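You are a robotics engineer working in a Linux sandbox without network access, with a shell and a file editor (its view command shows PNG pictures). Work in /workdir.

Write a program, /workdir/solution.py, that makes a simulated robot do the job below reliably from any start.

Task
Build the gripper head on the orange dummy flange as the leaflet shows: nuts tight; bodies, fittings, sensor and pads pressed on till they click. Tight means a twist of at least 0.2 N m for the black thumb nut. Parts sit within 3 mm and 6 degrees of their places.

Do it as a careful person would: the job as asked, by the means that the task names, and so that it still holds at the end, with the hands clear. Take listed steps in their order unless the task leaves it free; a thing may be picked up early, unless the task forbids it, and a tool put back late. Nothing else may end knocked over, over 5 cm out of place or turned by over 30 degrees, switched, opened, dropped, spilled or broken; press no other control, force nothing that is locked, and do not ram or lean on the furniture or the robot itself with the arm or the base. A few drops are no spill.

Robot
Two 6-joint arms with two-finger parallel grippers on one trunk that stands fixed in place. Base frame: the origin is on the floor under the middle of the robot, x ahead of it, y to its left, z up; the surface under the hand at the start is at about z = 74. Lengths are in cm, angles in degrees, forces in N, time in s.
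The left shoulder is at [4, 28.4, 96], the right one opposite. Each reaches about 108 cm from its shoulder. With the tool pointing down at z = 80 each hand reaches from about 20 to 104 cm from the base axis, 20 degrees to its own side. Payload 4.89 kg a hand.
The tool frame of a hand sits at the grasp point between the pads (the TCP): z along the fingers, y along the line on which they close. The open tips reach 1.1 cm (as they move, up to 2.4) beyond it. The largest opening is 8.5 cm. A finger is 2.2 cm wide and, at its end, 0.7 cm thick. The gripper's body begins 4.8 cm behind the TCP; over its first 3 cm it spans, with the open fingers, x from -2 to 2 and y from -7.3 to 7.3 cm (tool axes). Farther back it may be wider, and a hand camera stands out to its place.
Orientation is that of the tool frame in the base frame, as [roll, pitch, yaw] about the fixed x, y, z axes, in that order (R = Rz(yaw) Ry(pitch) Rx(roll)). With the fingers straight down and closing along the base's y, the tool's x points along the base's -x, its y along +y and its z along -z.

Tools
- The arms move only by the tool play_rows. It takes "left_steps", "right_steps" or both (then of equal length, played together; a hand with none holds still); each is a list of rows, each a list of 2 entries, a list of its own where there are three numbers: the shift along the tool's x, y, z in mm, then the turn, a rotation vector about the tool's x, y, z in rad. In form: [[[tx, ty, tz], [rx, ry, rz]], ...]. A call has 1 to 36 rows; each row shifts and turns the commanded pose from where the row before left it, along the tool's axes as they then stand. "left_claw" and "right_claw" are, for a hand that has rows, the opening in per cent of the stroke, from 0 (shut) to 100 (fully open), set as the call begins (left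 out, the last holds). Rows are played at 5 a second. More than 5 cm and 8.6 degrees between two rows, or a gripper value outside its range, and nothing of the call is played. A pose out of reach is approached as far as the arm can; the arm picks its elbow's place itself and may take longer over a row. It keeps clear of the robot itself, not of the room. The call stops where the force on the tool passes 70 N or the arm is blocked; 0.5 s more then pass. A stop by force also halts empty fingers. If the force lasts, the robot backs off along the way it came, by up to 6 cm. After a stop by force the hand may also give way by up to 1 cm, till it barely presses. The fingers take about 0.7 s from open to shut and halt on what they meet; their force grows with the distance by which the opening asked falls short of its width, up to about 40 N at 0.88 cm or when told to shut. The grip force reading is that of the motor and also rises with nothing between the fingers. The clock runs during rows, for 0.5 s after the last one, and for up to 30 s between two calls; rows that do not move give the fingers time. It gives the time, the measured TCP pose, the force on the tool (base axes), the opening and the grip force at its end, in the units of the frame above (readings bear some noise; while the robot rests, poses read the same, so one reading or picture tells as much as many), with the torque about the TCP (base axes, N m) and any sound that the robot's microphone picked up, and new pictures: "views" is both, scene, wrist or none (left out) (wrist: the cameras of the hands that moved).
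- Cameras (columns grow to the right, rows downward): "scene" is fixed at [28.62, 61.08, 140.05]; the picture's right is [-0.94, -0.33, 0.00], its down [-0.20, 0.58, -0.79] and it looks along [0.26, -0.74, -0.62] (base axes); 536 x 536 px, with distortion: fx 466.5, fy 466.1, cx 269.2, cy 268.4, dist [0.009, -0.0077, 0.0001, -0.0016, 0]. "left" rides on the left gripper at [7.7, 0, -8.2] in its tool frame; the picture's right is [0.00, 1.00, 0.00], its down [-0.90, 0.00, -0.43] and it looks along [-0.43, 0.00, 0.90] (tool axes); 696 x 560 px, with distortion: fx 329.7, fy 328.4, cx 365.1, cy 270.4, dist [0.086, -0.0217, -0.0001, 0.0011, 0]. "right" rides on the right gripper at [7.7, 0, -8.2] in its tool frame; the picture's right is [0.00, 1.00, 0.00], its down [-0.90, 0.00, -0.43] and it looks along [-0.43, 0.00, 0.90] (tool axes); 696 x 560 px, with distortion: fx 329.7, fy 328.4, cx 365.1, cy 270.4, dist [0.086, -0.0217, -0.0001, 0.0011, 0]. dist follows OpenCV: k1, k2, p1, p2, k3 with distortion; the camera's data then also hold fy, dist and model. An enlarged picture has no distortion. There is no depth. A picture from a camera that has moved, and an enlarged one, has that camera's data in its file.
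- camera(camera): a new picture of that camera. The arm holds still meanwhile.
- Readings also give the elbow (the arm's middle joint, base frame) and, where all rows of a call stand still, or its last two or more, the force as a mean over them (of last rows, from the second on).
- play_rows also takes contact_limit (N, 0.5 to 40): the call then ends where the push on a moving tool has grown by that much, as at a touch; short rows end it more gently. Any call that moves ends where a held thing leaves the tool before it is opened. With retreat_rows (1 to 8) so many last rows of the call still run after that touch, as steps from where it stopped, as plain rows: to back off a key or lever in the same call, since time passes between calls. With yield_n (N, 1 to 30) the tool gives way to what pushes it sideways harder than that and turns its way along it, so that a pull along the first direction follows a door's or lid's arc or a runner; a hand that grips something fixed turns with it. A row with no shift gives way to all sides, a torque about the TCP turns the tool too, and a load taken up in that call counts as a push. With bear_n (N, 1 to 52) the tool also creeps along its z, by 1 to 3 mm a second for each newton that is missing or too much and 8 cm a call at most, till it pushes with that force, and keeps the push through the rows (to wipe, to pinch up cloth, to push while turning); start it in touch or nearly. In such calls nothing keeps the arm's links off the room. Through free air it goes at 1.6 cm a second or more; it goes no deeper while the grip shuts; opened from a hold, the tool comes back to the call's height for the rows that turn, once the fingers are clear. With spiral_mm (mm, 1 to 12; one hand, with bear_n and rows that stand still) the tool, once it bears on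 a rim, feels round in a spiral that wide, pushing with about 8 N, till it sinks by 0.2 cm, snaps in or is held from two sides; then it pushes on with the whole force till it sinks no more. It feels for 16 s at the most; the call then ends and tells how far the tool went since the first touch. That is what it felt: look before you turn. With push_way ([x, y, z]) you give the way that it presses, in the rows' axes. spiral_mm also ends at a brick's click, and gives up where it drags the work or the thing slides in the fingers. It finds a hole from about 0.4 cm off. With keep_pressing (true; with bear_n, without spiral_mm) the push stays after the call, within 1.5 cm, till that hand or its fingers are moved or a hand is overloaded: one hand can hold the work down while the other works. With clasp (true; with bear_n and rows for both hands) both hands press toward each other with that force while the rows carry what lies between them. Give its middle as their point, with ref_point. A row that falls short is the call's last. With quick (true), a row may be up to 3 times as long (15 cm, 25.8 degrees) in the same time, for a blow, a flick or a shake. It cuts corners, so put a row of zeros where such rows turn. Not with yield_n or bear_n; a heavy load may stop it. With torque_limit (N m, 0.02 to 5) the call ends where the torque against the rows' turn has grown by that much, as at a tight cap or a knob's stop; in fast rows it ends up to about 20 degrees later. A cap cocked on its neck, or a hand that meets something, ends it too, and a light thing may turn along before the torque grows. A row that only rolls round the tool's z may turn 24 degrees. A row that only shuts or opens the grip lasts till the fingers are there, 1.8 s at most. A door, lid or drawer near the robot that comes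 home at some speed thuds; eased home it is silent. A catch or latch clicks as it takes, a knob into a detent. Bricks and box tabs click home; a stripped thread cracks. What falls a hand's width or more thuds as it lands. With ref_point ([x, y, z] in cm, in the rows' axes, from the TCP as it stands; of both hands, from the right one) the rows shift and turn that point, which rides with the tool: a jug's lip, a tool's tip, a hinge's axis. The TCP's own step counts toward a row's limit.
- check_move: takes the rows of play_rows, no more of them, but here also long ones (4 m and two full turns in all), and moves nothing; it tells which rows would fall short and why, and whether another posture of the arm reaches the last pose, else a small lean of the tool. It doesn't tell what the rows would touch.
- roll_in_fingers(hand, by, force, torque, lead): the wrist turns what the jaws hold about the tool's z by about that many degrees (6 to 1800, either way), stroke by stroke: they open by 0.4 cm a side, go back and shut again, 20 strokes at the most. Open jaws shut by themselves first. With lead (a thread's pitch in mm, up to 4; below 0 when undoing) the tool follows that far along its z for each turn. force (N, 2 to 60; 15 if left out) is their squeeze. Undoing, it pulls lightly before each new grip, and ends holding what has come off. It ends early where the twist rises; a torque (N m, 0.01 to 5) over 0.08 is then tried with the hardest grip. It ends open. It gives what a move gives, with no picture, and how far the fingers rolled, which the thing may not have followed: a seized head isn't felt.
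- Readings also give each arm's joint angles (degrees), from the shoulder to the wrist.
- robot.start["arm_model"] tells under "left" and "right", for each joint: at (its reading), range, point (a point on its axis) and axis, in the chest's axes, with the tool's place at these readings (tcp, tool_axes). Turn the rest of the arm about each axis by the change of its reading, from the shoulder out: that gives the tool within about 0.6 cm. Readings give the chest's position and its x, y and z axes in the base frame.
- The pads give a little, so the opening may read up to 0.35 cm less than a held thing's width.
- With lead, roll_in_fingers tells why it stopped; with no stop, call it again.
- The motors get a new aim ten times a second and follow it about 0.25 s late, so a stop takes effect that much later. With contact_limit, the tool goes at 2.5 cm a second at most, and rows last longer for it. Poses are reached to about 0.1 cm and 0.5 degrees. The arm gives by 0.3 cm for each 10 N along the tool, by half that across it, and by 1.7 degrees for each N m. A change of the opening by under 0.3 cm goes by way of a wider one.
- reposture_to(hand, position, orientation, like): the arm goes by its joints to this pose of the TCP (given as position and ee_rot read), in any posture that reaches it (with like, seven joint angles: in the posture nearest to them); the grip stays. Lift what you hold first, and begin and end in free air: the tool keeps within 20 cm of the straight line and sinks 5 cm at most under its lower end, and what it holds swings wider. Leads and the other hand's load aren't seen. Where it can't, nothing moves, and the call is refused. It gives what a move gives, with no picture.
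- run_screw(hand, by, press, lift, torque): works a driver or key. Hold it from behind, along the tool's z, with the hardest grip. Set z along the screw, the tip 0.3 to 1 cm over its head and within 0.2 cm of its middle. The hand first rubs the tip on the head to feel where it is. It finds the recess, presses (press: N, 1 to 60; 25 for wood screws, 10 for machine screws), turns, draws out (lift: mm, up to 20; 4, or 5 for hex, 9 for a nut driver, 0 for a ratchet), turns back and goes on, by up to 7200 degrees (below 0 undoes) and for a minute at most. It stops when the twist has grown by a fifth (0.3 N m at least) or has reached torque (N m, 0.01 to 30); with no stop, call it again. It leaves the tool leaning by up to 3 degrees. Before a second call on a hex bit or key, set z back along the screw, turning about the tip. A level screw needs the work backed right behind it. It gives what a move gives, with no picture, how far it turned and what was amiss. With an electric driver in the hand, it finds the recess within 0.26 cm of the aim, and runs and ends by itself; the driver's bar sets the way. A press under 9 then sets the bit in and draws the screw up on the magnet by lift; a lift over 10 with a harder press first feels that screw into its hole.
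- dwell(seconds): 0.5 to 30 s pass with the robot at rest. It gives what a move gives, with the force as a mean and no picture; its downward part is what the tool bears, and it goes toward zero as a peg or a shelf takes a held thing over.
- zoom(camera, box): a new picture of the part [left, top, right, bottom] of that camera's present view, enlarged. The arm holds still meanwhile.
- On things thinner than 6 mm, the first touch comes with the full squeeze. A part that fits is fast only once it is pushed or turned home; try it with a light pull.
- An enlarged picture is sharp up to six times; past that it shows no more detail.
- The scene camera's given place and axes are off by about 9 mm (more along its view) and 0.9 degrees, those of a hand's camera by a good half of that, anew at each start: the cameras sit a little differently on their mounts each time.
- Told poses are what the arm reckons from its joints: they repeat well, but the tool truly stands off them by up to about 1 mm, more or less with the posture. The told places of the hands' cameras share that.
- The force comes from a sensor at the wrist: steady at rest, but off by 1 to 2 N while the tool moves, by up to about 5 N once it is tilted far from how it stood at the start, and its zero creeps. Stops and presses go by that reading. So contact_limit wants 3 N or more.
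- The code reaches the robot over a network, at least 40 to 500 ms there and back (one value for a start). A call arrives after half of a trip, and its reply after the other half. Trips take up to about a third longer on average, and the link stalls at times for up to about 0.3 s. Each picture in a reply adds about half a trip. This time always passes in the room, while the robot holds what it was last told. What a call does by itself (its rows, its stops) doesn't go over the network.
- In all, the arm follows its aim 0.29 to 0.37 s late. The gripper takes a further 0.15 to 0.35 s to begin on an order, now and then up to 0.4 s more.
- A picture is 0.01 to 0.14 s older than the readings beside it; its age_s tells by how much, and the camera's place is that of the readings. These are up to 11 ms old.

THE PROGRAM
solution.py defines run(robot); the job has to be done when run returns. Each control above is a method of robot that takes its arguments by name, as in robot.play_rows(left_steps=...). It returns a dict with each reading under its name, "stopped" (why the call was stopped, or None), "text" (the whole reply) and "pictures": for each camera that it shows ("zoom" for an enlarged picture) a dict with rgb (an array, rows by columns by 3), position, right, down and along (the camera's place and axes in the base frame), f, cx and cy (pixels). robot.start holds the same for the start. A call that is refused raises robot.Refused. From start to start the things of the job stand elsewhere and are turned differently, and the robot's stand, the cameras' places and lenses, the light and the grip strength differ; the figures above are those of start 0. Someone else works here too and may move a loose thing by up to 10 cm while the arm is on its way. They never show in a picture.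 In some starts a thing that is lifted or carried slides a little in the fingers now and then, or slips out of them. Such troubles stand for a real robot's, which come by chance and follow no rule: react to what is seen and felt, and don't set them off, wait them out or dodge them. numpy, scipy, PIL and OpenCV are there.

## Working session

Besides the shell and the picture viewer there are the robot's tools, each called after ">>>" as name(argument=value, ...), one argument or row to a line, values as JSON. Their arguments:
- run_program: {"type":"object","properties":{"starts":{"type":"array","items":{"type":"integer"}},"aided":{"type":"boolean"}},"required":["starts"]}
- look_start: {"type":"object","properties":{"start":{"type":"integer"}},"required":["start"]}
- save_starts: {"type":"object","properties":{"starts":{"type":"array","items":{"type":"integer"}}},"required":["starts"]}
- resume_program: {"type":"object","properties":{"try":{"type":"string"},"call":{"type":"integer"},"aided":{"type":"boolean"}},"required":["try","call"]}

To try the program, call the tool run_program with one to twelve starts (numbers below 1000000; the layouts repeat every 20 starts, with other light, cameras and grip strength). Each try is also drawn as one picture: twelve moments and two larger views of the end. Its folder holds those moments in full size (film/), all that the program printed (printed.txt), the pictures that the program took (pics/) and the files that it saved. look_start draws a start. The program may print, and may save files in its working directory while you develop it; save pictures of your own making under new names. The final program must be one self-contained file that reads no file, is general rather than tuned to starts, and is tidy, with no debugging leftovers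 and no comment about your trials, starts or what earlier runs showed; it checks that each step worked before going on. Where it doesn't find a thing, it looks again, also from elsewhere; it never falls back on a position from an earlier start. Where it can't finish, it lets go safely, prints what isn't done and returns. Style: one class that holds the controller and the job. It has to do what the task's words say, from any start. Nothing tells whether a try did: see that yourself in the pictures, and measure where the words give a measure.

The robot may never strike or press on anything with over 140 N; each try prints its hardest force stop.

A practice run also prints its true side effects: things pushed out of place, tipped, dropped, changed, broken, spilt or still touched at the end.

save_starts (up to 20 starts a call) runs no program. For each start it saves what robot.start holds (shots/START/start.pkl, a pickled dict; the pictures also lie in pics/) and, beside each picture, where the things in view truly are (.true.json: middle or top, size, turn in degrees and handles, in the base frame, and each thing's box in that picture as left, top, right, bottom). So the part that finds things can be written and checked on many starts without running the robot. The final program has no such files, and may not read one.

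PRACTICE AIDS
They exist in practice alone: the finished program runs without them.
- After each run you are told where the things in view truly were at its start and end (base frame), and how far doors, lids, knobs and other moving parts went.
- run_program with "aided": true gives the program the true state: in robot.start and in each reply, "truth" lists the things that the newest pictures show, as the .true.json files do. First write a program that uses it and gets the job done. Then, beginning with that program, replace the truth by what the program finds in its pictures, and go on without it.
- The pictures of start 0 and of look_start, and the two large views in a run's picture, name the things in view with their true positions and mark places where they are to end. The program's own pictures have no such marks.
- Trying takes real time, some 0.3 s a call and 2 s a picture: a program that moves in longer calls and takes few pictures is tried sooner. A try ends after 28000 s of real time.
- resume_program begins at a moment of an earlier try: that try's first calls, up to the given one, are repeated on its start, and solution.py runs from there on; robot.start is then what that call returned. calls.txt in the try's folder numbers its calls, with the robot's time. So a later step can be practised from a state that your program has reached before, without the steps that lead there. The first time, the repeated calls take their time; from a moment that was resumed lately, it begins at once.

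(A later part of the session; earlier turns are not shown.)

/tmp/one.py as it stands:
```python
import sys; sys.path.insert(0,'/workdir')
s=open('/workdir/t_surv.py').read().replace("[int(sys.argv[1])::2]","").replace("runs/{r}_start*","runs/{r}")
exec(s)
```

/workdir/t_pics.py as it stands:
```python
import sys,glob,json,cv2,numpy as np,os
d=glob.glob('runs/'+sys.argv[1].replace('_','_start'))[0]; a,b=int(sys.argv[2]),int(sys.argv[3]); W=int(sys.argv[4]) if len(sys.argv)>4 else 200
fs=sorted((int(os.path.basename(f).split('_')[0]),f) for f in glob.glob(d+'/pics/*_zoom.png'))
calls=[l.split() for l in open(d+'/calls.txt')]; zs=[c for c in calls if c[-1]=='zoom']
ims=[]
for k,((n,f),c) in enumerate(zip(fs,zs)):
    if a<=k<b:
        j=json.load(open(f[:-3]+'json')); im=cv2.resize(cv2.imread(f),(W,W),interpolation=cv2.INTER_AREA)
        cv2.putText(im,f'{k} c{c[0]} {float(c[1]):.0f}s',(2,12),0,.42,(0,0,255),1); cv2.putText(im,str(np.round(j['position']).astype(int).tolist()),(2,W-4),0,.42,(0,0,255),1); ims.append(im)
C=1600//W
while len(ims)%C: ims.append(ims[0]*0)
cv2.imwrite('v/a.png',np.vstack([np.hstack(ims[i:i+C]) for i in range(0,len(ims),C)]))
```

View /workdir/v/a.png

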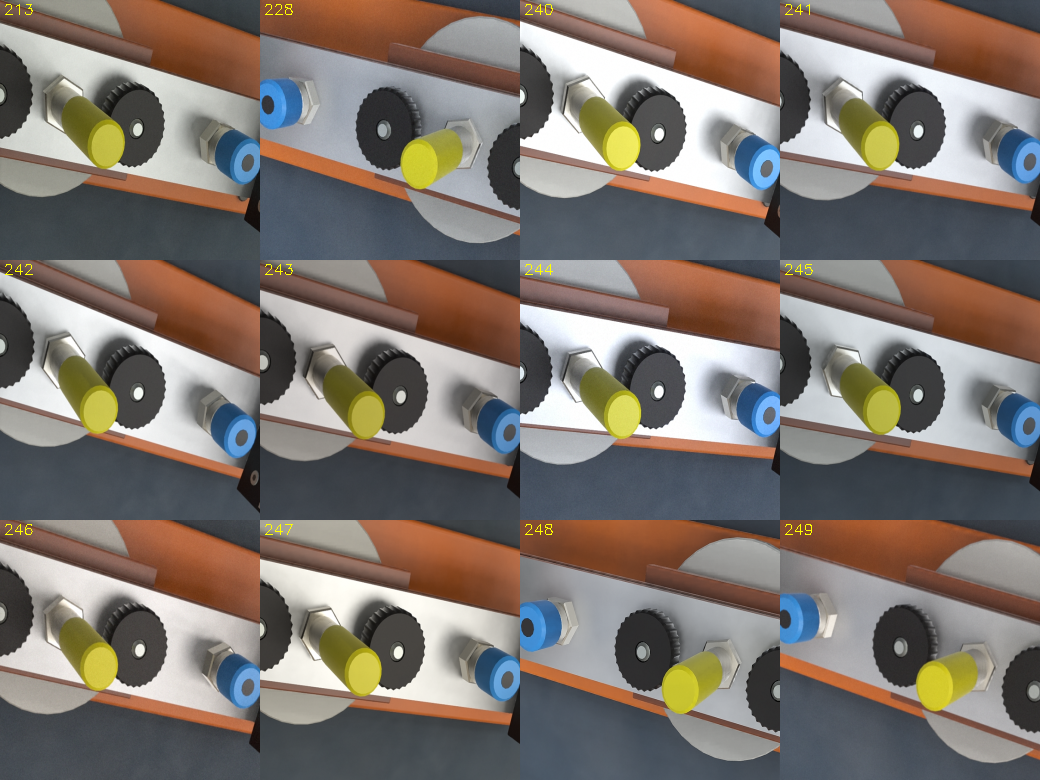

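>>> run_program(
  starts=[250,251,252,253,254,255,256,257,258,259,263,269],
)

```text
start 250: the program ran to its end; ended at 1160 s after 446 calls; force stops 0; side effects: none; picture: runs/033_start250/film.png
truly, at the start (base frame, cm): brown adapter plate middle [69.0, 9.3, 74.6], turned 91.0 degrees; gripper beam middle [54.1, -38.8, 75.3], turned -83.0 degrees; steel jaw middle [63.1, -39.9, 76.5], turned -139.0 degrees; steel jaw middle [84.8, -9.8, 76.5], turned 128.0 degrees; steel jaw middle [84.5, -27.5, 76.5], turned 29.0 degrees; steel jaw middle [67.8, -23.3, 76.5], turned 79.0 degrees; black thumb nut middle [85.1, -3.5, 74.9], turned -51.0 degrees; black gripper body middle [61.9, -2.8, 75.7], turned -163.0 degrees; blue air fitting middle [69.1, -49.0, 76.1], turned -168.0 degrees; orange finger pad middle [65.4, -12.4, 75.3], turned 124.0 degrees; orange finger pad middle [83.7, -45.4, 75.3], turned 108.0 degrees; black thumb nut middle [86.1, 7.0, 74.9], turned 55.0 degrees; black gripper body middle [57.0, 19.6, 75.7], turned 147.0 degrees; blue air fitting middle [64.8, -30.3, 76.1], turned -31.0 degrees; orange finger pad middle [55.0, -11.7, 75.3], turned 15.0 degrees; orange finger pad middle [62.6, -34.3, 75.3], turned -19.0 degrees
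truly, at the end (base frame, cm): brown adapter plate middle [77.0, -12.0, 79.2], turned 90.0 degrees; gripper beam middle [77.1, -12.0, 80.7], turned 90.0 degrees; steel jaw middle [75.6, -24.2, 84.9], turned -89.0 degrees; steel jaw middle [75.4, 0.2, 84.9], turned -89.0 degrees; steel jaw middle [78.6, 0.2, 84.9], turned 90.0 degrees; steel jaw middle [78.8, -24.2, 84.9], turned 90.0 degrees; black thumb nut middle [77.0, -14.8, 81.7], turned -86.0 degrees; black gripper body middle [77.0, 0.2, 82.5], turned -90.0 degrees; blue air fitting middle [77.0, -4.6, 81.9], turned -19.0 degrees; orange finger pad middle [78.8, -24.2, 86.5], turned 90.0 degrees; orange finger pad middle [75.4, 0.2, 86.5], turned -89.0 degrees; black thumb nut middle [77.0, -9.2, 81.7], turned 20.0 degrees; black gripper body middle [77.1, -24.2, 82.5], turned 90.0 degrees; blue air fitting middle [77.1, -19.4, 81.9], turned 31.0 degrees; orange finger pad middle [78.6, 0.2, 86.5], turned -90.0 degrees; orange finger pad middle [75.6, -24.2, 86.5], turned -89.0 degrees

start 251: the program ran to its end; ended at 1108 s after 447 calls; force stops 0; side effects: none; picture: runs/033_start251/film.png
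truly, at the start (base frame, cm): brown adapter plate middle [72.3, 22.5, 74.6], turned -151.0 degrees; gripper beam middle [72.0, -11.4, 75.3], turned -90.0 degrees; steel jaw middle [92.0, -14.9, 76.5], turned -146.0 degrees; steel jaw middle [67.1, -28.7, 76.5], turned 172.0 degrees; steel jaw middle [69.1, -46.5, 76.5], turned -87.0 degrees; steel jaw middle [95.5, -25.0, 76.5], turned 79.0 degrees; black thumb nut middle [66.2, -12.8, 74.9], turned -1.0 degrees; black gripper body middle [78.2, 6.4, 75.7], turned 10.0 degrees; blue air fitting middle [79.2, -22.1, 76.1], turned -9.0 degrees; orange finger pad middle [73.2, -33.5, 75.3], turned -144.0 degrees; orange finger pad middle [85.4, -46.0, 75.3], turned -90.0 degrees; black thumb nut middle [94.4, 17.6, 74.9], turned -5.0 degrees; black gripper body middle [86.9, 10.3, 75.7], turned -142.0 degrees; blue air fitting middle [94.5, -51.1, 76.1], turned 6.0 degrees; orange finger pad middle [76.5, -26.3, 75.3], turned -106.0 degrees; orange finger pad middle [94.8, -34.4, 75.3], turned 145.0 degrees
truly, at the end (base frame, cm): brown adapter plate middle [87.0, -12.1, 79.2], turned -90.0 degrees; gripper beam middle [87.1, -12.1, 80.7], turned -90.0 degrees; steel jaw middle [88.8, 0.1, 84.9], turned -90.0 degrees; steel jaw middle [88.7, -24.3, 84.9], turned -90.0 degrees; steel jaw middle [85.5, 0.2, 84.9], turned 90.0 degrees; steel jaw middle [85.5, -24.3, 84.9], turned 90.0 degrees; black thumb nut middle [87.0, -14.8, 81.7], turned -20.0 degrees; black gripper body middle [87.0, -24.3, 82.5], turned -90.0 degrees; blue air fitting middle [87.0, -19.5, 81.9], turned 26.0 degrees; orange finger pad middle [85.5, -24.3, 86.5], turned -90.0 degrees; orange finger pad middle [85.5, 0.2, 86.5], turned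 90.0 degrees; black thumb nut middle [87.0, -9.2, 81.7], turned -55.0 degrees; black gripper body middle [87.1, 0.1, 82.5], turned -90.0 degrees; blue air fitting middle [87.1, -4.7, 81.9], turned 120.0 degrees; orange finger pad middle [88.7, -24.3, 86.5], turned -90.0 degrees; orange finger pad middle [88.8, 0.1, 86.5], turned 90.0 degrees

start 252: the program ran to its end; ended at 1038 s after 424 calls; force stops 0; side effects: none; picture: runs/033_start252/film.png
truly, at the start (base frame, cm): brown adapter plate middle [47.0, -19.8, 74.6], turned -57.0 degrees; gripper beam middle [32.6, -23.8, 75.3], turned -91.0 degrees; steel jaw middle [55.2, -42.0, 76.5], turned -128.0 degrees; steel jaw middle [43.0, -45.2, 76.5], turned -175.0 degrees; steel jaw middle [41.2, -49.9, 76.5], turned 77.0 degrees; steel jaw middle [38.6, -54.2, 76.5], turned -57.0 degrees; black thumb nut middle [53.2, 2.0, 74.9], turned 22.0 degrees; black gripper body middle [45.6, 3.5, 75.7], turned 86.0 degrees; blue air fitting middle [46.3, -60.6, 76.1], turned -154.0 degrees; orange finger pad middle [46.8, -32.0, 75.3], turned -10.0 degrees; orange finger pad middle [38.0, -19.2, 75.3], turned 149.0 degrees; black thumb nut middle [67.2, -1.7, 74.9], turned 2.0 degrees; black gripper body middle [40.2, -7.3, 75.7], turned -137.0 degrees; blue air fitting middle [64.8, -31.2, 76.1], turned -77.0 degrees; orange finger pad middle [44.9, -27.6, 75.3], turned -175.0 degrees; orange finger pad middle [47.9, -37.5, 75.3], turned 2.0 degrees
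truly, at the end (base frame, cm): brown adapter plate middle [57.0, -22.0, 79.2], turned -90.0 degrees; gripper beam middle [57.0, -21.9, 80.7], turned -90.0 degrees; steel jaw middle [55.5, -34.1, 84.9], turned 91.0 degrees; steel jaw middle [58.7, -34.1, 84.9], turned 91.0 degrees; steel jaw middle [55.4, -9.7, 84.9], turned 90.0 degrees; steel jaw middle [58.6, -9.7, 84.9], turned 89.0 degrees; black thumb nut middle [57.0, -24.8, 81.7], turned -34.0 degrees; black gripper body middle [57.1, -34.1, 82.5], turned 91.0 degrees; blue air fitting middle [57.0, -14.5, 81.9], turned -44.0 degrees; orange finger pad middle [58.6, -9.7, 86.5], turned 89.0 degrees; orange finger pad middle [58.7, -34.1, 86.5], turned 91.0 degrees; black thumb nut middle [57.0, -19.2, 81.7], turned -23.0 degrees; black gripper body middle [57.0, -9.7, 82.5], turned -90.0 degrees; blue air fitting middle [57.0, -29.3, 81.9], turned -130.0 degrees; orange finger pad middle [55.5, -34.1, 86.5], turned -89.0 degrees; orange finger pad middle [55.4, -9.7, 86.5], turned 90.0 degrees

start 253: the program ran to its end; ended at 1112 s after 473 calls; force stops 0; side effects: none; picture: runs/033_start253/film.png
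truly, at the start (base frame, cm): brown adapter plate middle [49.2, 27.1, 74.6], turned -18.0 degrees; gripper beam middle [53.6, -10.8, 75.3], turned -90.0 degrees; steel jaw middle [66.4, -32.3, 76.5], turned -136.0 degrees; steel jaw middle [59.4, -5.5, 76.5], turned -67.0 degrees; steel jaw middle [48.0, -26.1, 76.5], turned 102.0 degrees; steel jaw middle [64.2, -49.7, 76.5], turned 44.0 degrees; black thumb nut middle [65.8, 16.0, 74.9], turned 164.0 degrees; black gripper body middle [46.8, -5.3, 75.7], turned -73.0 degrees; blue air fitting middle [49.4, -39.0, 76.1], turned 5.0 degrees; orange finger pad middle [55.2, -50.7, 75.3], turned -41.0 degrees; orange finger pad middle [54.2, -35.1, 75.3], turned 162.0 degrees; black thumb nut middle [72.9, -7.8, 74.9], turned -20.0 degrees; black gripper body middle [54.7, 15.2, 75.7], turned -31.0 degrees; blue air fitting middle [56.6, -43.5, 75.0], turned -90.0 degrees; orange finger pad middle [61.1, -15.8, 75.3], turned 10.0 degrees; orange finger pad middle [45.7, -15.8, 75.3], turned 97.0 degrees
truly, at the end (base frame, cm): brown adapter plate middle [67.0, -12.0, 79.2], turned -90.0 degrees; gripper beam middle [67.0, -12.0, 80.7], turned -90.0 degrees; steel jaw middle [68.5, 0.3, 84.9], turned -89.0 degrees; steel jaw middle [68.6, -24.2, 84.9], turned -90.0 degrees; steel jaw middle [65.5, -24.2, 84.9], turned 89.0 degrees; steel jaw middle [65.4, 0.2, 84.9], turned 90.0 degrees; black thumb nut middle [67.0, -14.8, 81.7], turned 129.0 degrees; black gripper body middle [67.0, -24.2, 82.5], turned -90.0 degrees; blue air fitting middle [67.0, -19.4, 81.9], turned 75.0 degrees; orange finger pad middle [65.4, 0.2, 86.5], turned -90.0 degrees; orange finger pad middle [65.5, -24.2, 86.5], turned 89.0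 degrees; black thumb nut middle [67.0, -9.2, 81.7], turned -41.0 degrees; black gripper body middle [67.0, 0.2, 82.5], turned -89.0 degrees; blue air fitting middle [67.0, -4.6, 81.9], turned 54.0 degrees; orange finger pad middle [68.5, 0.3, 86.5], turned 92.0 degrees; orange finger pad middle [68.6, -24.2, 86.5], turned 90.0 degrees

start 254: the program ran to its end; ended at 2387 s after 986 calls; force stops 0; side effects: none; picture: runs/033_start254/film.png
truly, at the start (base frame, cm): brown adapter plate middle [31.7, 18.1, 74.6], turned -177.0 degrees; gripper beam middle [32.9, -3.9, 75.3], turned -96.0 degrees; steel jaw middle [29.0, -33.0, 76.5], turned 156.0 degrees; steel jaw middle [32.5, -25.4, 76.5], turned -80.0 degrees; steel jaw middle [42.3, -22.9, 76.5], turned -111.0 degrees; steel jaw middle [31.4, -39.2, 76.5], turned -144.0 degrees; black thumb nut middle [26.1, 3.0, 74.9], turned -173.0 degrees; black gripper body middle [45.1, 23.6, 75.7], turned 62.0 degrees; blue air fitting middle [26.7, -28.5, 76.1], turned -93.0 degrees; orange finger pad middle [33.7, -30.8, 75.3], turned 146.0 degrees; orange finger pad middle [53.1, -20.0, 75.3], turned 92.0 degrees; black thumb nut middle [25.0, 12.3, 74.9], turned 110.0 degrees; black gripper body middle [43.7, 8.8, 75.7], turned -142.0 degrees; blue air fitting middle [27.1, -38.5, 76.1], turned 32.0 degrees; orange finger pad middle [54.0, -30.7, 75.3], turned -69.0 degrees; orange finger pad middle [43.4, -46.3, 75.3], turned 90.0 degrees
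truly, at the end (base frame, cm): brown adapter plate middle [47.0, -12.1, 79.2], turned -90.0 degrees; gripper beam middle [47.0, -11.9, 80.7], turned -90.0 degrees; steel jaw middle [48.7, -24.1, 84.9], turned 92.0 degrees; steel jaw middle [45.5, -24.2, 84.9], turned -88.0 degrees; steel jaw middle [45.4, 0.2, 84.9], turned 92.0 degrees; steel jaw middle [48.6, 0.3, 84.9], turned -89.0 degrees; black thumb nut middle [47.0, -9.2, 81.7], turned 150.0 degrees; black gripper body middle [47.0, 0.3, 82.5], turned 92.0 degrees; blue air fitting middle [47.0, -19.3, 81.9], turned -45.0 degrees; orange finger pad middle [48.7, -24.1, 86.5], turned 92.0 degrees; orange finger pad middle [45.4, 0.2, 86.5], turned 91.0 degrees; black thumb nut middle [47.0, -14.8, 81.7], turned 45.0 degrees; black gripper body middle [47.1, -24.1, 82.5], turned 92.0 degrees; blue air fitting middle [47.0, -4.5, 81.9], turned 73.0 degrees; orange finger pad middle [48.6, 0.3, 86.5], turned -90.0 degrees; orange finger pad middle [45.5, -24.2, 86.5], turned 92.0 degrees

start 255: the program ran to its end; ended at 1048 s after 399 calls; force stops 0; side effects: none; picture: runs/033_start255/film.png
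truly, at the start (base frame, cm): brown adapter plate middle [51.6, 15.7, 74.6], turned -118.0 degrees; gripper beam middle [48.4, -11.7, 75.3], turned -89.0 degrees; steel jaw middle [54.3, -29.6, 76.5], turned 66.0 degrees; steel jaw middle [53.9, -11.8, 76.5], turned 53.0 degrees; steel jaw middle [45.6, -33.0, 76.5], turned 47.0 degrees; steel jaw middle [43.1, -25.4, 76.5], turned 93.0 degrees; black thumb nut middle [41.6, 3.8, 74.9], turned 144.0 degrees; black gripper body middle [55.1, -3.2, 75.7], turned 5.0 degrees; blue air fitting middle [50.5, -34.4, 76.1], turned -58.0 degrees; orange finger pad middle [72.4, -46.0, 75.3], turned -175.0 degrees; orange finger pad middle [50.6, -43.9, 75.3], turned 148.0 degrees; black thumb nut middle [35.9, 14.5, 74.8], turned -1.0 degrees; black gripper body middle [66.1, 13.5, 75.7], turned -161.0 degrees; blue air fitting middle [70.4, -39.1, 76.1], turned -150.0 degrees; orange finger pad middle [40.4, -47.0, 75.3], turned 144.0 degrees; orange finger pad middle [47.3, -48.5, 75.3], turned 139.0 degrees
truly, at the end (base frame, cm): brown adapter plate middle [62.0, -12.0, 79.2], turned 90.0 degrees; gripper beam middle [62.0, -11.9, 80.7], turned -90.0 degrees; steel jaw middle [60.4, -24.1, 84.9], turned 91.0 degrees; steel jaw middle [63.5, 0.3, 84.9], turned 90.0 degrees; steel jaw middle [60.4, 0.2, 84.9], turned 90.0 degrees; steel jaw middle [63.7, -24.2, 84.9], turned 90.0 degrees; black thumb nut middle [62.0, -14.8, 81.7], turned 106.0 degrees; black gripper body middle [61.9, 0.3, 82.5], turned 90.0 degrees; blue air fitting middle [62.0, -4.5, 81.9], turned 15.0 degrees; orange finger pad middle [60.4, 0.2, 86.5], turned -90.0 degrees; orange finger pad middle [63.7, -24.2, 86.5], turned 90.0 degrees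; black thumb nut middle [62.0, -9.2, 81.7], turned -52.0 degrees; black gripper body middle [62.0, -24.1, 82.5], turned 90.0 degrees; blue air fitting middle [62.0, -19.3, 81.9], turned -77.0 degrees; orange finger pad middle [60.4, -24.1, 86.5], turned 90.0 degrees; orange finger pad middle [63.5, 0.3, 86.5], turned 90.0 degrees

start 256: the program ran to its end; ended at 1038 s after 410 calls; force stops 0; side effects: none; picture: runs/033_start256/film.png
truly, at the start (base frame, cm): brown adapter plate middle [77.5, 0.9, 74.6], turned 92.0 degrees; gripper beam middle [69.9, -15.9, 75.3], turned -95.0 degrees; steel jaw middle [77.9, -28.9, 76.5], turned 161.0 degrees; steel jaw middle [63.4, -28.7, 76.5], turned -159.0 degrees; steel jaw middle [94.5, -33.2, 76.5], turned 150.0 degrees; steel jaw middle [92.1, -52.2, 76.5], turned 32.0 degrees; black thumb nut middle [84.8, 19.6, 74.9], turned 44.0 degrees; black gripper body middle [64.3, 8.2, 75.7], turned 82.0 degrees; blue air fitting middle [87.4, -37.4, 76.1], turned -89.0 degrees; orange finger pad middle [75.4, -38.3, 75.3], turned -126.0 degrees; orange finger pad middle [68.0, -44.5, 75.3], turned 37.0 degrees; black thumb nut middle [89.9, 21.5, 74.9], turned 7.0 degrees; black gripper body middle [71.9, 12.4, 75.7], turned -177.0 degrees; blue air fitting middle [94.3, -21.8, 76.1], turned -43.0 degrees; orange finger pad middle [74.8, -49.7, 75.3], turned -165.0 degrees; orange finger pad middle [66.8, -40.0, 75.3], turned -100.0 degrees
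truly, at the end (base frame, cm): brown adapter plate middle [87.0, -12.0, 79.2], turned 90.0 degrees; gripper beam middle [87.0, -12.0, 80.7], turned -90.0 degrees; steel jaw middle [88.7, -24.2, 84.9], turned -90.0 degrees; steel jaw middle [85.5, -24.1, 84.9], turned -90.0 degrees; steel jaw middle [92.6, -23.4, 76.5], turned 133.0 degrees; steel jaw middle [88.6, 0.3, 84.9], turned 90.0 degrees; black thumb nut middle [87.0, -14.8, 81.7], turned 11.0 degrees; black gripper body middle [87.0, -24.2, 82.5], turned 90.0 degrees; blue air fitting middle [87.0, -19.4, 81.9], turned -16.0 degrees; orange finger pad middle [75.4, -38.3, 75.3], turned -126.0 degrees; orange finger pad middle [68.0, -44.5, 75.3], turned 37.0 degrees; black thumb nut middle [87.0, -9.2, 81.7], turned -62.0 degrees; black gripper body middle [87.0, 0.2, 82.5], turned -90.0 degrees; blue air fitting middle [87.0, -4.6, 81.9], turned 16.0 degrees; orange finger pad middle [74.8, -49.7, 75.3], turned -165.0 degrees; orange finger pad middle [66.8, -40.0, 75.3], turned -100.0 degrees
Stopped because the jaw could not be put on: the part cannot be reached.  Not mounted: jaw, pad, pad, pad, pad.

start 257: the program ran to its end; ended at 946 s after 397 calls; force stops 0; side effects: none; picture: runs/033_start257/film.png
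truly, at the start (base frame, cm): brown adapter plate middle [57.7, 2.6, 74.6], turned -38.0 degrees; gripper beam middle [50.3, -20.9, 75.3], turned -94.0 degrees; steel jaw middle [74.1, -31.8, 76.5], turned -137.0 degrees; steel jaw middle [43.5, -55.2, 76.5], turned 110.0 degrees; steel jaw middle [50.5, -43.5, 76.5], turned 141.0 degrees; steel jaw middle [74.1, -51.3, 76.5], turned -107.0 degrees; black thumb nut middle [74.0, -6.0, 74.9], turned 82.0 degrees; black gripper body middle [70.1, 9.4, 75.7], turned -37.0 degrees; blue air fitting middle [55.9, -51.8, 76.1], turned -79.0 degrees; orange finger pad middle [43.6, -31.0, 75.3], turned -114.0 degrees; orange finger pad middle [44.8, -17.8, 75.3], turned -118.0 degrees; black thumb nut middle [46.6, 3.6, 74.9], turned 144.0 degrees; black gripper body middle [56.1, 14.0, 75.7], turned 136.0 degrees; blue air fitting middle [52.8, -56.1, 76.1], turned -75.0 degrees; orange finger pad middle [59.2, -16.1, 75.3], turned 99.0 degrees; orange finger pad middle [57.6, -39.3, 75.3], turned 103.0 degrees
truly, at the end (base frame, cm): brown adapter plate middle [67.0, -22.0, 79.2], turned -90.0 degrees; gripper beam middle [67.0, -22.0, 80.7], turned -90.0 degrees; steel jaw middle [65.4, -9.8, 84.9], turned -90.0 degrees; steel jaw middle [68.7, -9.8, 84.9], turned -90.0 degrees; steel jaw middle [68.7, -34.2, 84.9], turned 90.0 degrees; steel jaw middle [65.4, -34.2, 84.9], turned -90.0 degrees; black thumb nut middle [67.0, -24.8, 81.7], turned 42.0 degrees; black gripper body middle [67.0, -34.2, 82.5], turned -90.0 degrees; blue air fitting middle [67.0, -14.6, 81.9], turned 0.0 degrees; orange finger pad middle [68.7, -34.2, 86.5], turned -90.0 degrees; orange finger pad middle [65.4, -34.2, 86.5], turned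 -90.0 degrees; black thumb nut middle [67.0, -19.2, 81.7], turned 107.0 degrees; black gripper body middle [67.1, -9.8, 82.5], turned 90.0 degrees; blue air fitting middle [67.0, -29.4, 81.9], turned -103.0 degrees; orange finger pad middle [68.7, -9.8, 86.5], turned 90.0 degrees; orange finger pad middle [65.4, -9.8, 86.5], turned 90.0 degrees

start 258: the program ran to its end; ended at 1470 s after 531 calls; force stops 0; side effects: none; picture: runs/033_start258/film.png
truly, at the start (base frame, cm): brown adapter plate middle [78.4, 9.5, 74.6], turned -169.0 degrees; gripper beam middle [62.0, -18.4, 75.3], turned -89.0 degrees; steel jaw middle [55.0, -33.5, 76.5], turned -138.0 degrees; steel jaw middle [60.6, -45.6, 76.5], turned -134.0 degrees; steel jaw middle [70.0, -30.3, 76.5], turned -112.0 degrees; steel jaw middle [91.2, -53.5, 76.3], turned 28.0 degrees; black thumb nut middle [68.1, -5.6, 74.9], turned -29.0 degrees; black gripper body middle [69.5, -14.2, 75.7], turned -172.0 degrees; blue air fitting middle [64.2, -51.8, 76.1], turned 159.0 degrees; orange finger pad middle [86.7, -49.1, 75.3], turned 89.0 degrees; orange finger pad middle [65.5, -41.6, 75.3], turned 166.0 degrees; black thumb nut middle [83.3, -9.7, 74.9], turned 27.0 degrees; black gripper body middle [67.6, 23.4, 75.6], turned 10.0 degrees; blue air fitting middle [85.3, -43.4, 76.1], turned 6.0 degrees; orange finger pad middle [65.8, -45.5, 75.3], turned -58.0 degrees; orange finger pad middle [68.6, -54.5, 75.3], turned -44.0 degrees
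truly, at the end (base frame, cm): brown adapter plate middle [77.0, -17.0, 79.2], turned -90.0 degrees; gripper beam middle [77.0, -17.0, 80.7], turned -90.0 degrees; steel jaw middle [78.7, -4.8, 84.9], turned -90.0 degrees; steel jaw middle [75.4, -29.2, 84.9], turned -91.0 degrees; steel jaw middle [78.6, -29.2, 84.9], turned -91.0 degrees; steel jaw middle [75.4, -4.8, 84.9], turned 90.0 degrees; black thumb nut middle [77.0, -19.8, 81.7], turned -64.0 degrees; black gripper body middle [76.9, -29.2, 82.5], turned 89.0 degrees; blue air fitting middle [77.1, -9.6, 81.9], turned -136.0 degrees; orange finger pad middle [75.4, -4.8, 86.5], turned -89.0 degrees; orange finger pad middle [78.6, -29.2, 86.5], turned 89.0 degrees; black thumb nut middle [77.0, -14.2, 81.7], turned 15.0 degrees; black gripper body middle [77.1, -4.8, 82.5], turned 90.0 degrees; blue air fitting middle [77.0, -24.4, 81.9], turned 76.0 degrees; orange finger pad middle [75.4, -29.2, 86.5], turned -91.0 degrees; orange finger pad middle [78.7, -4.8, 86.5], turned 90.0 degrees

start 259: the program ran to its end; ended at 1321 s after 513 calls; force stops 0; side effects: none; picture: runs/033_start259/film.png
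truly, at the start (base frame, cm): brown adapter plate middle [45.1, 14.5, 74.6], turned 48.0 degrees; gripper beam middle [41.5, -11.7, 75.3], turned 68.0 degrees; steel jaw middle [68.8, -29.6, 76.5], turned -89.0 degrees; steel jaw middle [49.2, -51.9, 76.5], turned -29.0 degrees; steel jaw middle [41.7, -35.2, 76.5], turned 73.0 degrees; steel jaw middle [49.2, -33.9, 76.5], turned -168.0 degrees; black thumb nut middle [69.4, -11.6, 74.9], turned -14.0 degrees; black gripper body middle [64.9, 3.8, 75.7], turned -71.0 degrees; blue air fitting middle [41.8, -43.1, 76.1], turned -160.0 degrees; orange finger pad middle [51.9, -19.6, 75.3], turned 127.0 degrees; orange finger pad middle [51.8, -13.0, 75.3], turned 143.0 degrees; black thumb nut middle [52.6, -5.1, 74.9], turned -76.0 degrees; black gripper body middle [60.4, 15.5, 75.7], turned 158.0 degrees; blue air fitting middle [54.2, -33.8, 76.1], turned -136.0 degrees; orange finger pad middle [79.2, -48.5, 75.1], turned -18.0 degrees; orange finger pad middle [42.2, -50.1, 75.3], turned 154.0 degrees
truly, at the end (base frame, cm): brown adapter plate middle [62.0, -16.9, 79.2], turned -90.0 degrees; gripper beam middle [62.0, -16.9, 80.7], turned 90.0 degrees; steel jaw middle [63.7, -29.2, 84.9], turned -90.0 degrees; steel jaw middle [60.5, -29.1, 84.9], turned -90.0 degrees; steel jaw middle [60.5, -4.8, 84.9], turned 90.0 degrees; steel jaw middle [63.7, -4.8, 84.9], turned -90.0 degrees; black thumb nut middle [62.0, -19.8, 81.7], turned -43.0 degrees; black gripper body middle [62.0, -4.7, 82.5], turned 90.0 degrees; blue air fitting middle [62.0, -9.5, 81.9], turned -74.0 degrees; orange finger pad middle [63.7, -29.2, 86.5], turned 90.0 degrees; orange finger pad middle [60.5, -29.1, 86.5], turned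 90.0 degrees; black thumb nut middle [62.0, -14.2, 81.7], turned -113.0 degrees; black gripper body middle [62.1, -29.1, 82.5], turned 90.0 degrees; blue air fitting middle [62.1, -24.3, 81.9], turned -71.0 degrees; orange finger pad middle [60.5, -4.8, 86.5], turned -90.0 degrees; orange finger pad middle [63.7, -4.8, 86.5], turned -90.0 degrees

start 263: the program ran to its end; ended at 1313 s after 456 calls; force stops 0; side effects: none; picture: runs/033_start263/film.png
truly, at the start (base frame, cm): brown adapter plate middle [88.5, 14.3, 74.4], turned -41.0 degrees; gripper beam middle [55.5, -11.6, 75.3], turned -82.0 degrees; steel jaw middle [46.9, -31.0, 76.5], turned -6.0 degrees; steel jaw middle [75.8, -20.7, 76.5], turned -57.0 degrees; steel jaw middle [74.0, -28.2, 76.5], turned 113.0 degrees; steel jaw middle [74.9, -36.1, 76.5], turned -75.0 degrees; black thumb nut middle [63.4, 10.6, 74.9], turned 140.0 degrees; black gripper body middle [49.8, 11.8, 75.7], turned -156.0 degrees; blue air fitting middle [45.8, -22.5, 76.1], turned -61.0 degrees; orange finger pad middle [51.5, -43.7, 75.3], turned 55.0 degrees; orange finger pad middle [74.0, -47.3, 75.3], turned 14.0 degrees; black thumb nut middle [69.3, 16.4, 74.9], turned 19.0 degrees; black gripper body middle [52.6, 32.8, 75.5], turned 38.0 degrees; blue air fitting middle [60.7, -52.8, 76.1], turned 67.0 degrees; orange finger pad middle [66.6, -33.8, 75.3], turned -48.0 degrees; orange finger pad middle [42.3, -32.8, 75.3], turned -48.0 degrees
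truly, at the end (base frame, cm): brown adapter plate middle [67.1, -12.1, 79.2], turned -90.0 degrees; gripper beam middle [67.0, -12.0, 80.7], turned -90.0 degrees; steel jaw middle [68.7, -24.2, 84.9], turned 90.0 degrees; steel jaw middle [68.6, 0.3, 84.9], turned 91.0 degrees; steel jaw middle [65.4, 0.3, 84.9], turned 90.0 degrees; steel jaw middle [65.5, -24.1, 84.9], turned -90.0 degrees; black thumb nut middle [67.0, -14.8, 81.7], turned 101.0 degrees; black gripper body middle [67.1, -24.2, 82.5], turned 90.0 degrees; blue air fitting middle [67.0, -19.4, 81.9], turned -17.0 degrees; orange finger pad middle [68.7, -24.2, 86.5], turned 90.0 degrees; orange finger pad middle [65.4, 0.3, 86.5], turned 91.0 degrees; black thumb nut middle [67.0, -9.2, 81.7], turned -18.0 degrees; black gripper body middle [67.0, 0.2, 82.5], turned 90.0 degrees; blue air fitting middle [67.0, -4.6, 81.9], turned -179.0 degrees; orange finger pad middle [68.6, 0.3, 86.5], turned -89.0 degrees; orange finger pad middle [65.5, -24.1, 86.5], turned -90.0 degrees

start 269: the program ran to its end; ended at 1555 s after 671 calls; force stops 0; side effects: none; picture: runs/033_start269/film.png
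truly, at the start (base frame, cm): brown adapter plate middle [54.3, 26.6, 74.6], turned 128.0 degrees; gripper beam middle [56.7, -9.9, 75.3], turned -56.0 degrees; steel jaw middle [91.7, -48.8, 76.3], turned -118.0 degrees; steel jaw middle [60.6, -35.3, 76.5], turned 49.0 degrees; steel jaw middle [51.1, -29.4, 76.5], turned -71.0 degrees; steel jaw middle [79.2, -14.4, 76.5], turned 51.0 degrees; black thumb nut middle [90.0, 9.2, 74.7], turned -34.0 degrees; black gripper body middle [61.8, 10.9, 75.7], turned -137.0 degrees; blue air fitting middle [56.8, -28.7, 76.1], turned 16.0 degrees; orange finger pad middle [48.5, -37.9, 75.3], turned 31.0 degrees; orange finger pad middle [71.8, -51.5, 75.3], turned 58.0 degrees; black thumb nut middle [72.9, 11.4, 74.9], turned 90.0 degrees; black gripper body middle [52.2, 16.4, 75.7], turned 137.0 degrees; blue air fitting middle [80.4, -28.9, 76.1], turned -32.0 degrees; orange finger pad middle [64.0, -27.0, 75.3], turned 4.0 degrees; orange finger pad middle [70.7, -31.4, 75.3], turned -4.0 degrees
truly, at the end (base frame, cm): brown adapter plate middle [72.0, -12.0, 79.2], turned -90.0 degrees; gripper beam middle [72.1, -12.0, 80.7], turned -90.0 degrees; steel jaw middle [70.5, 0.1, 84.9], turned 91.0 degrees; steel jaw middle [70.4, -24.2, 84.9], turned 90.0 degrees; steel jaw middle [73.7, -24.3, 84.9], turned -90.0 degrees; steel jaw middle [73.7, 0.1, 84.9], turned -90.0 degrees; black thumb nut middle [72.0, -9.2, 81.7], turned -38.0 degrees; black gripper body middle [72.1, 0.2, 82.5], turned -90.0 degrees; blue air fitting middle [72.1, -4.6, 81.9], turned 75.0 degrees; orange finger pad middle [73.7, -24.3, 86.5], turned 90.0 degrees; orange finger pad middle [70.5, 0.1, 86.5], turned 91.0 degrees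; black thumb nut middle [72.0, -14.8, 81.7], turned 52.0 degrees; black gripper body middle [72.1, -24.2, 82.5], turned 90.0 degrees; blue air fitting middle [72.1, -19.4, 81.9], turned 30.0 degrees; orange finger pad middle [70.4, -24.2, 86.5], turned 90.0 degrees; orange finger pad middle [73.7, 0.1, 86.5], turned -90.0 degrees
```

```bash
cd /workdir && python t_pics.py 032_243 18 138 133
```

```text
(no output)
```

View /workdir/v/a.png

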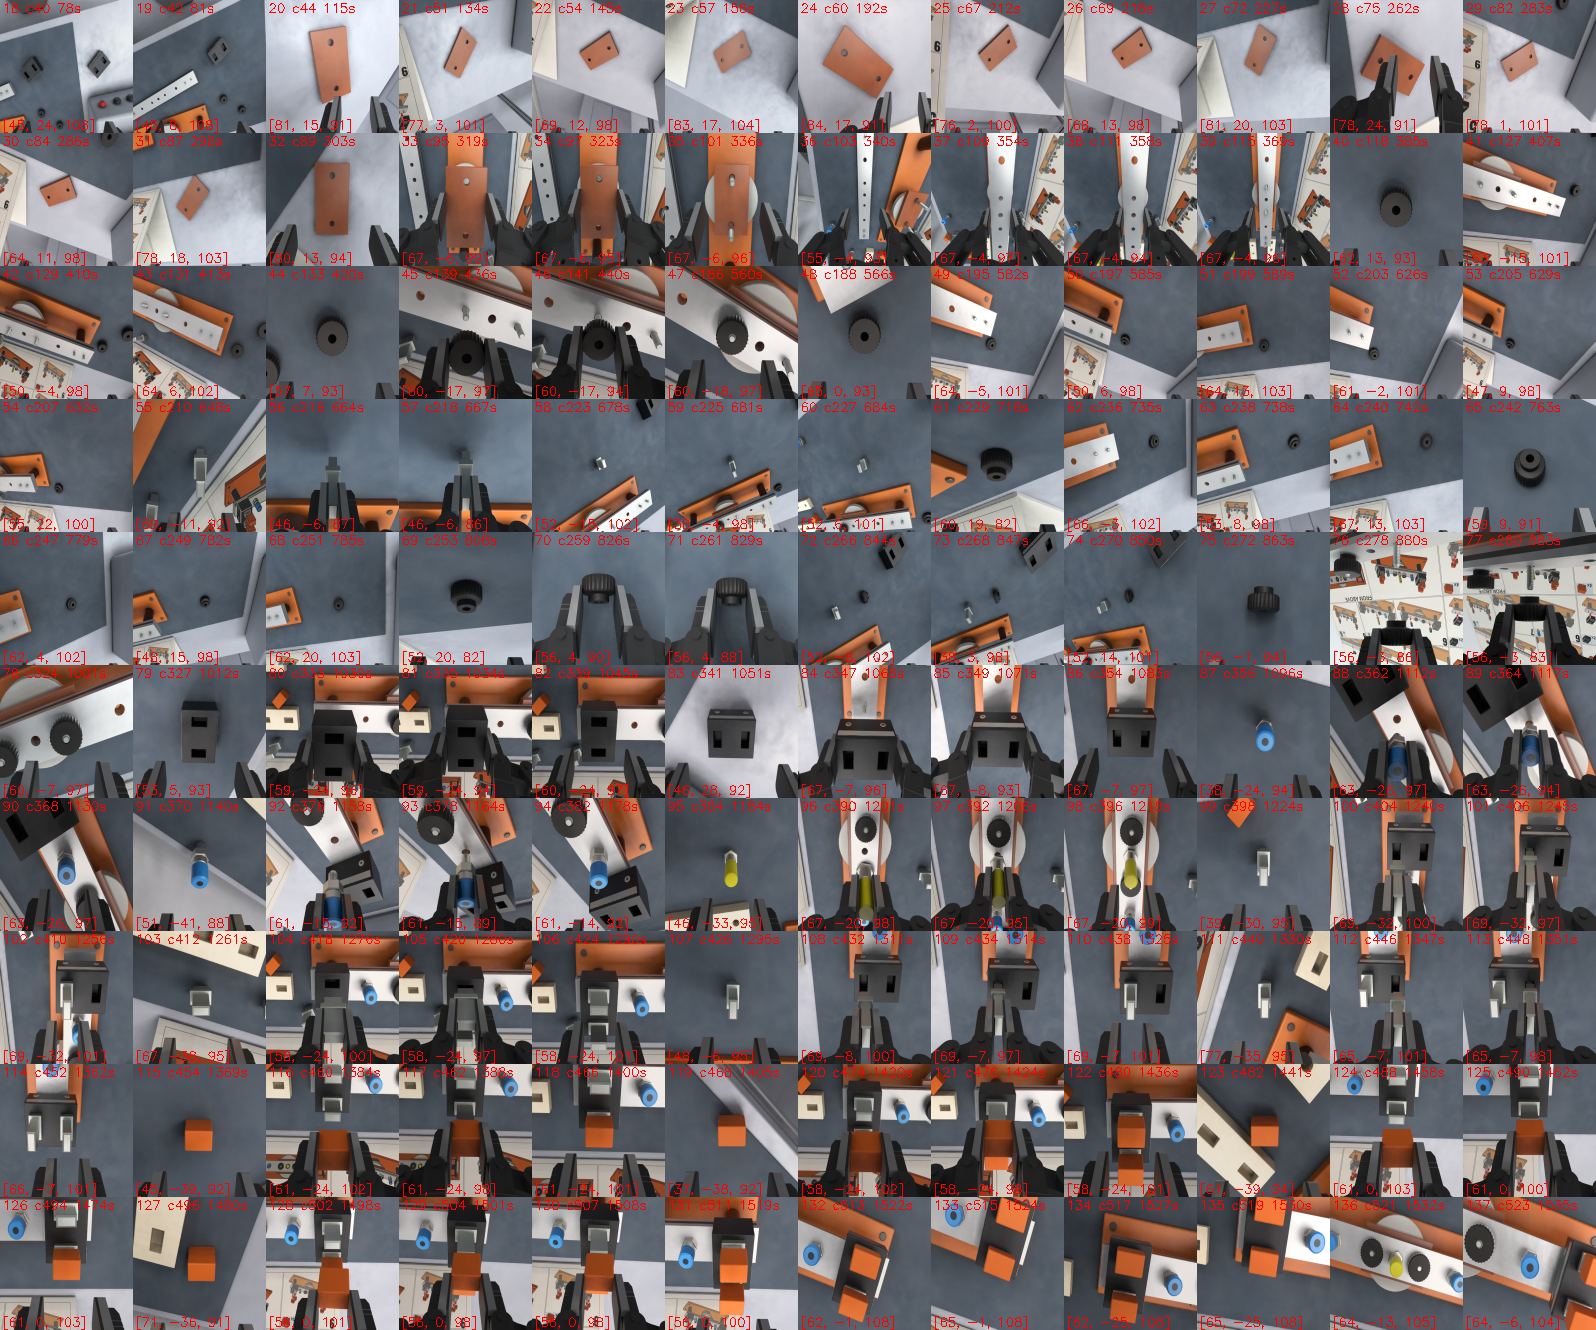

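```bash
cd /workdir && ls runs/033_start256/pics/*zoom.png | wc -l; python t_pics.py 033_256 52 100 160; OMP_NUM_THREADS=1 python /tmp/one.py 0 033_start256
```

```text
104
033 256 [] bea 100/97/54 bod 100/89/36 fit 78/69/55 jaw 100/56/10 nut 100/81/38 pad 100/86/71 pla 99/93/80 sen 100/85/68
```

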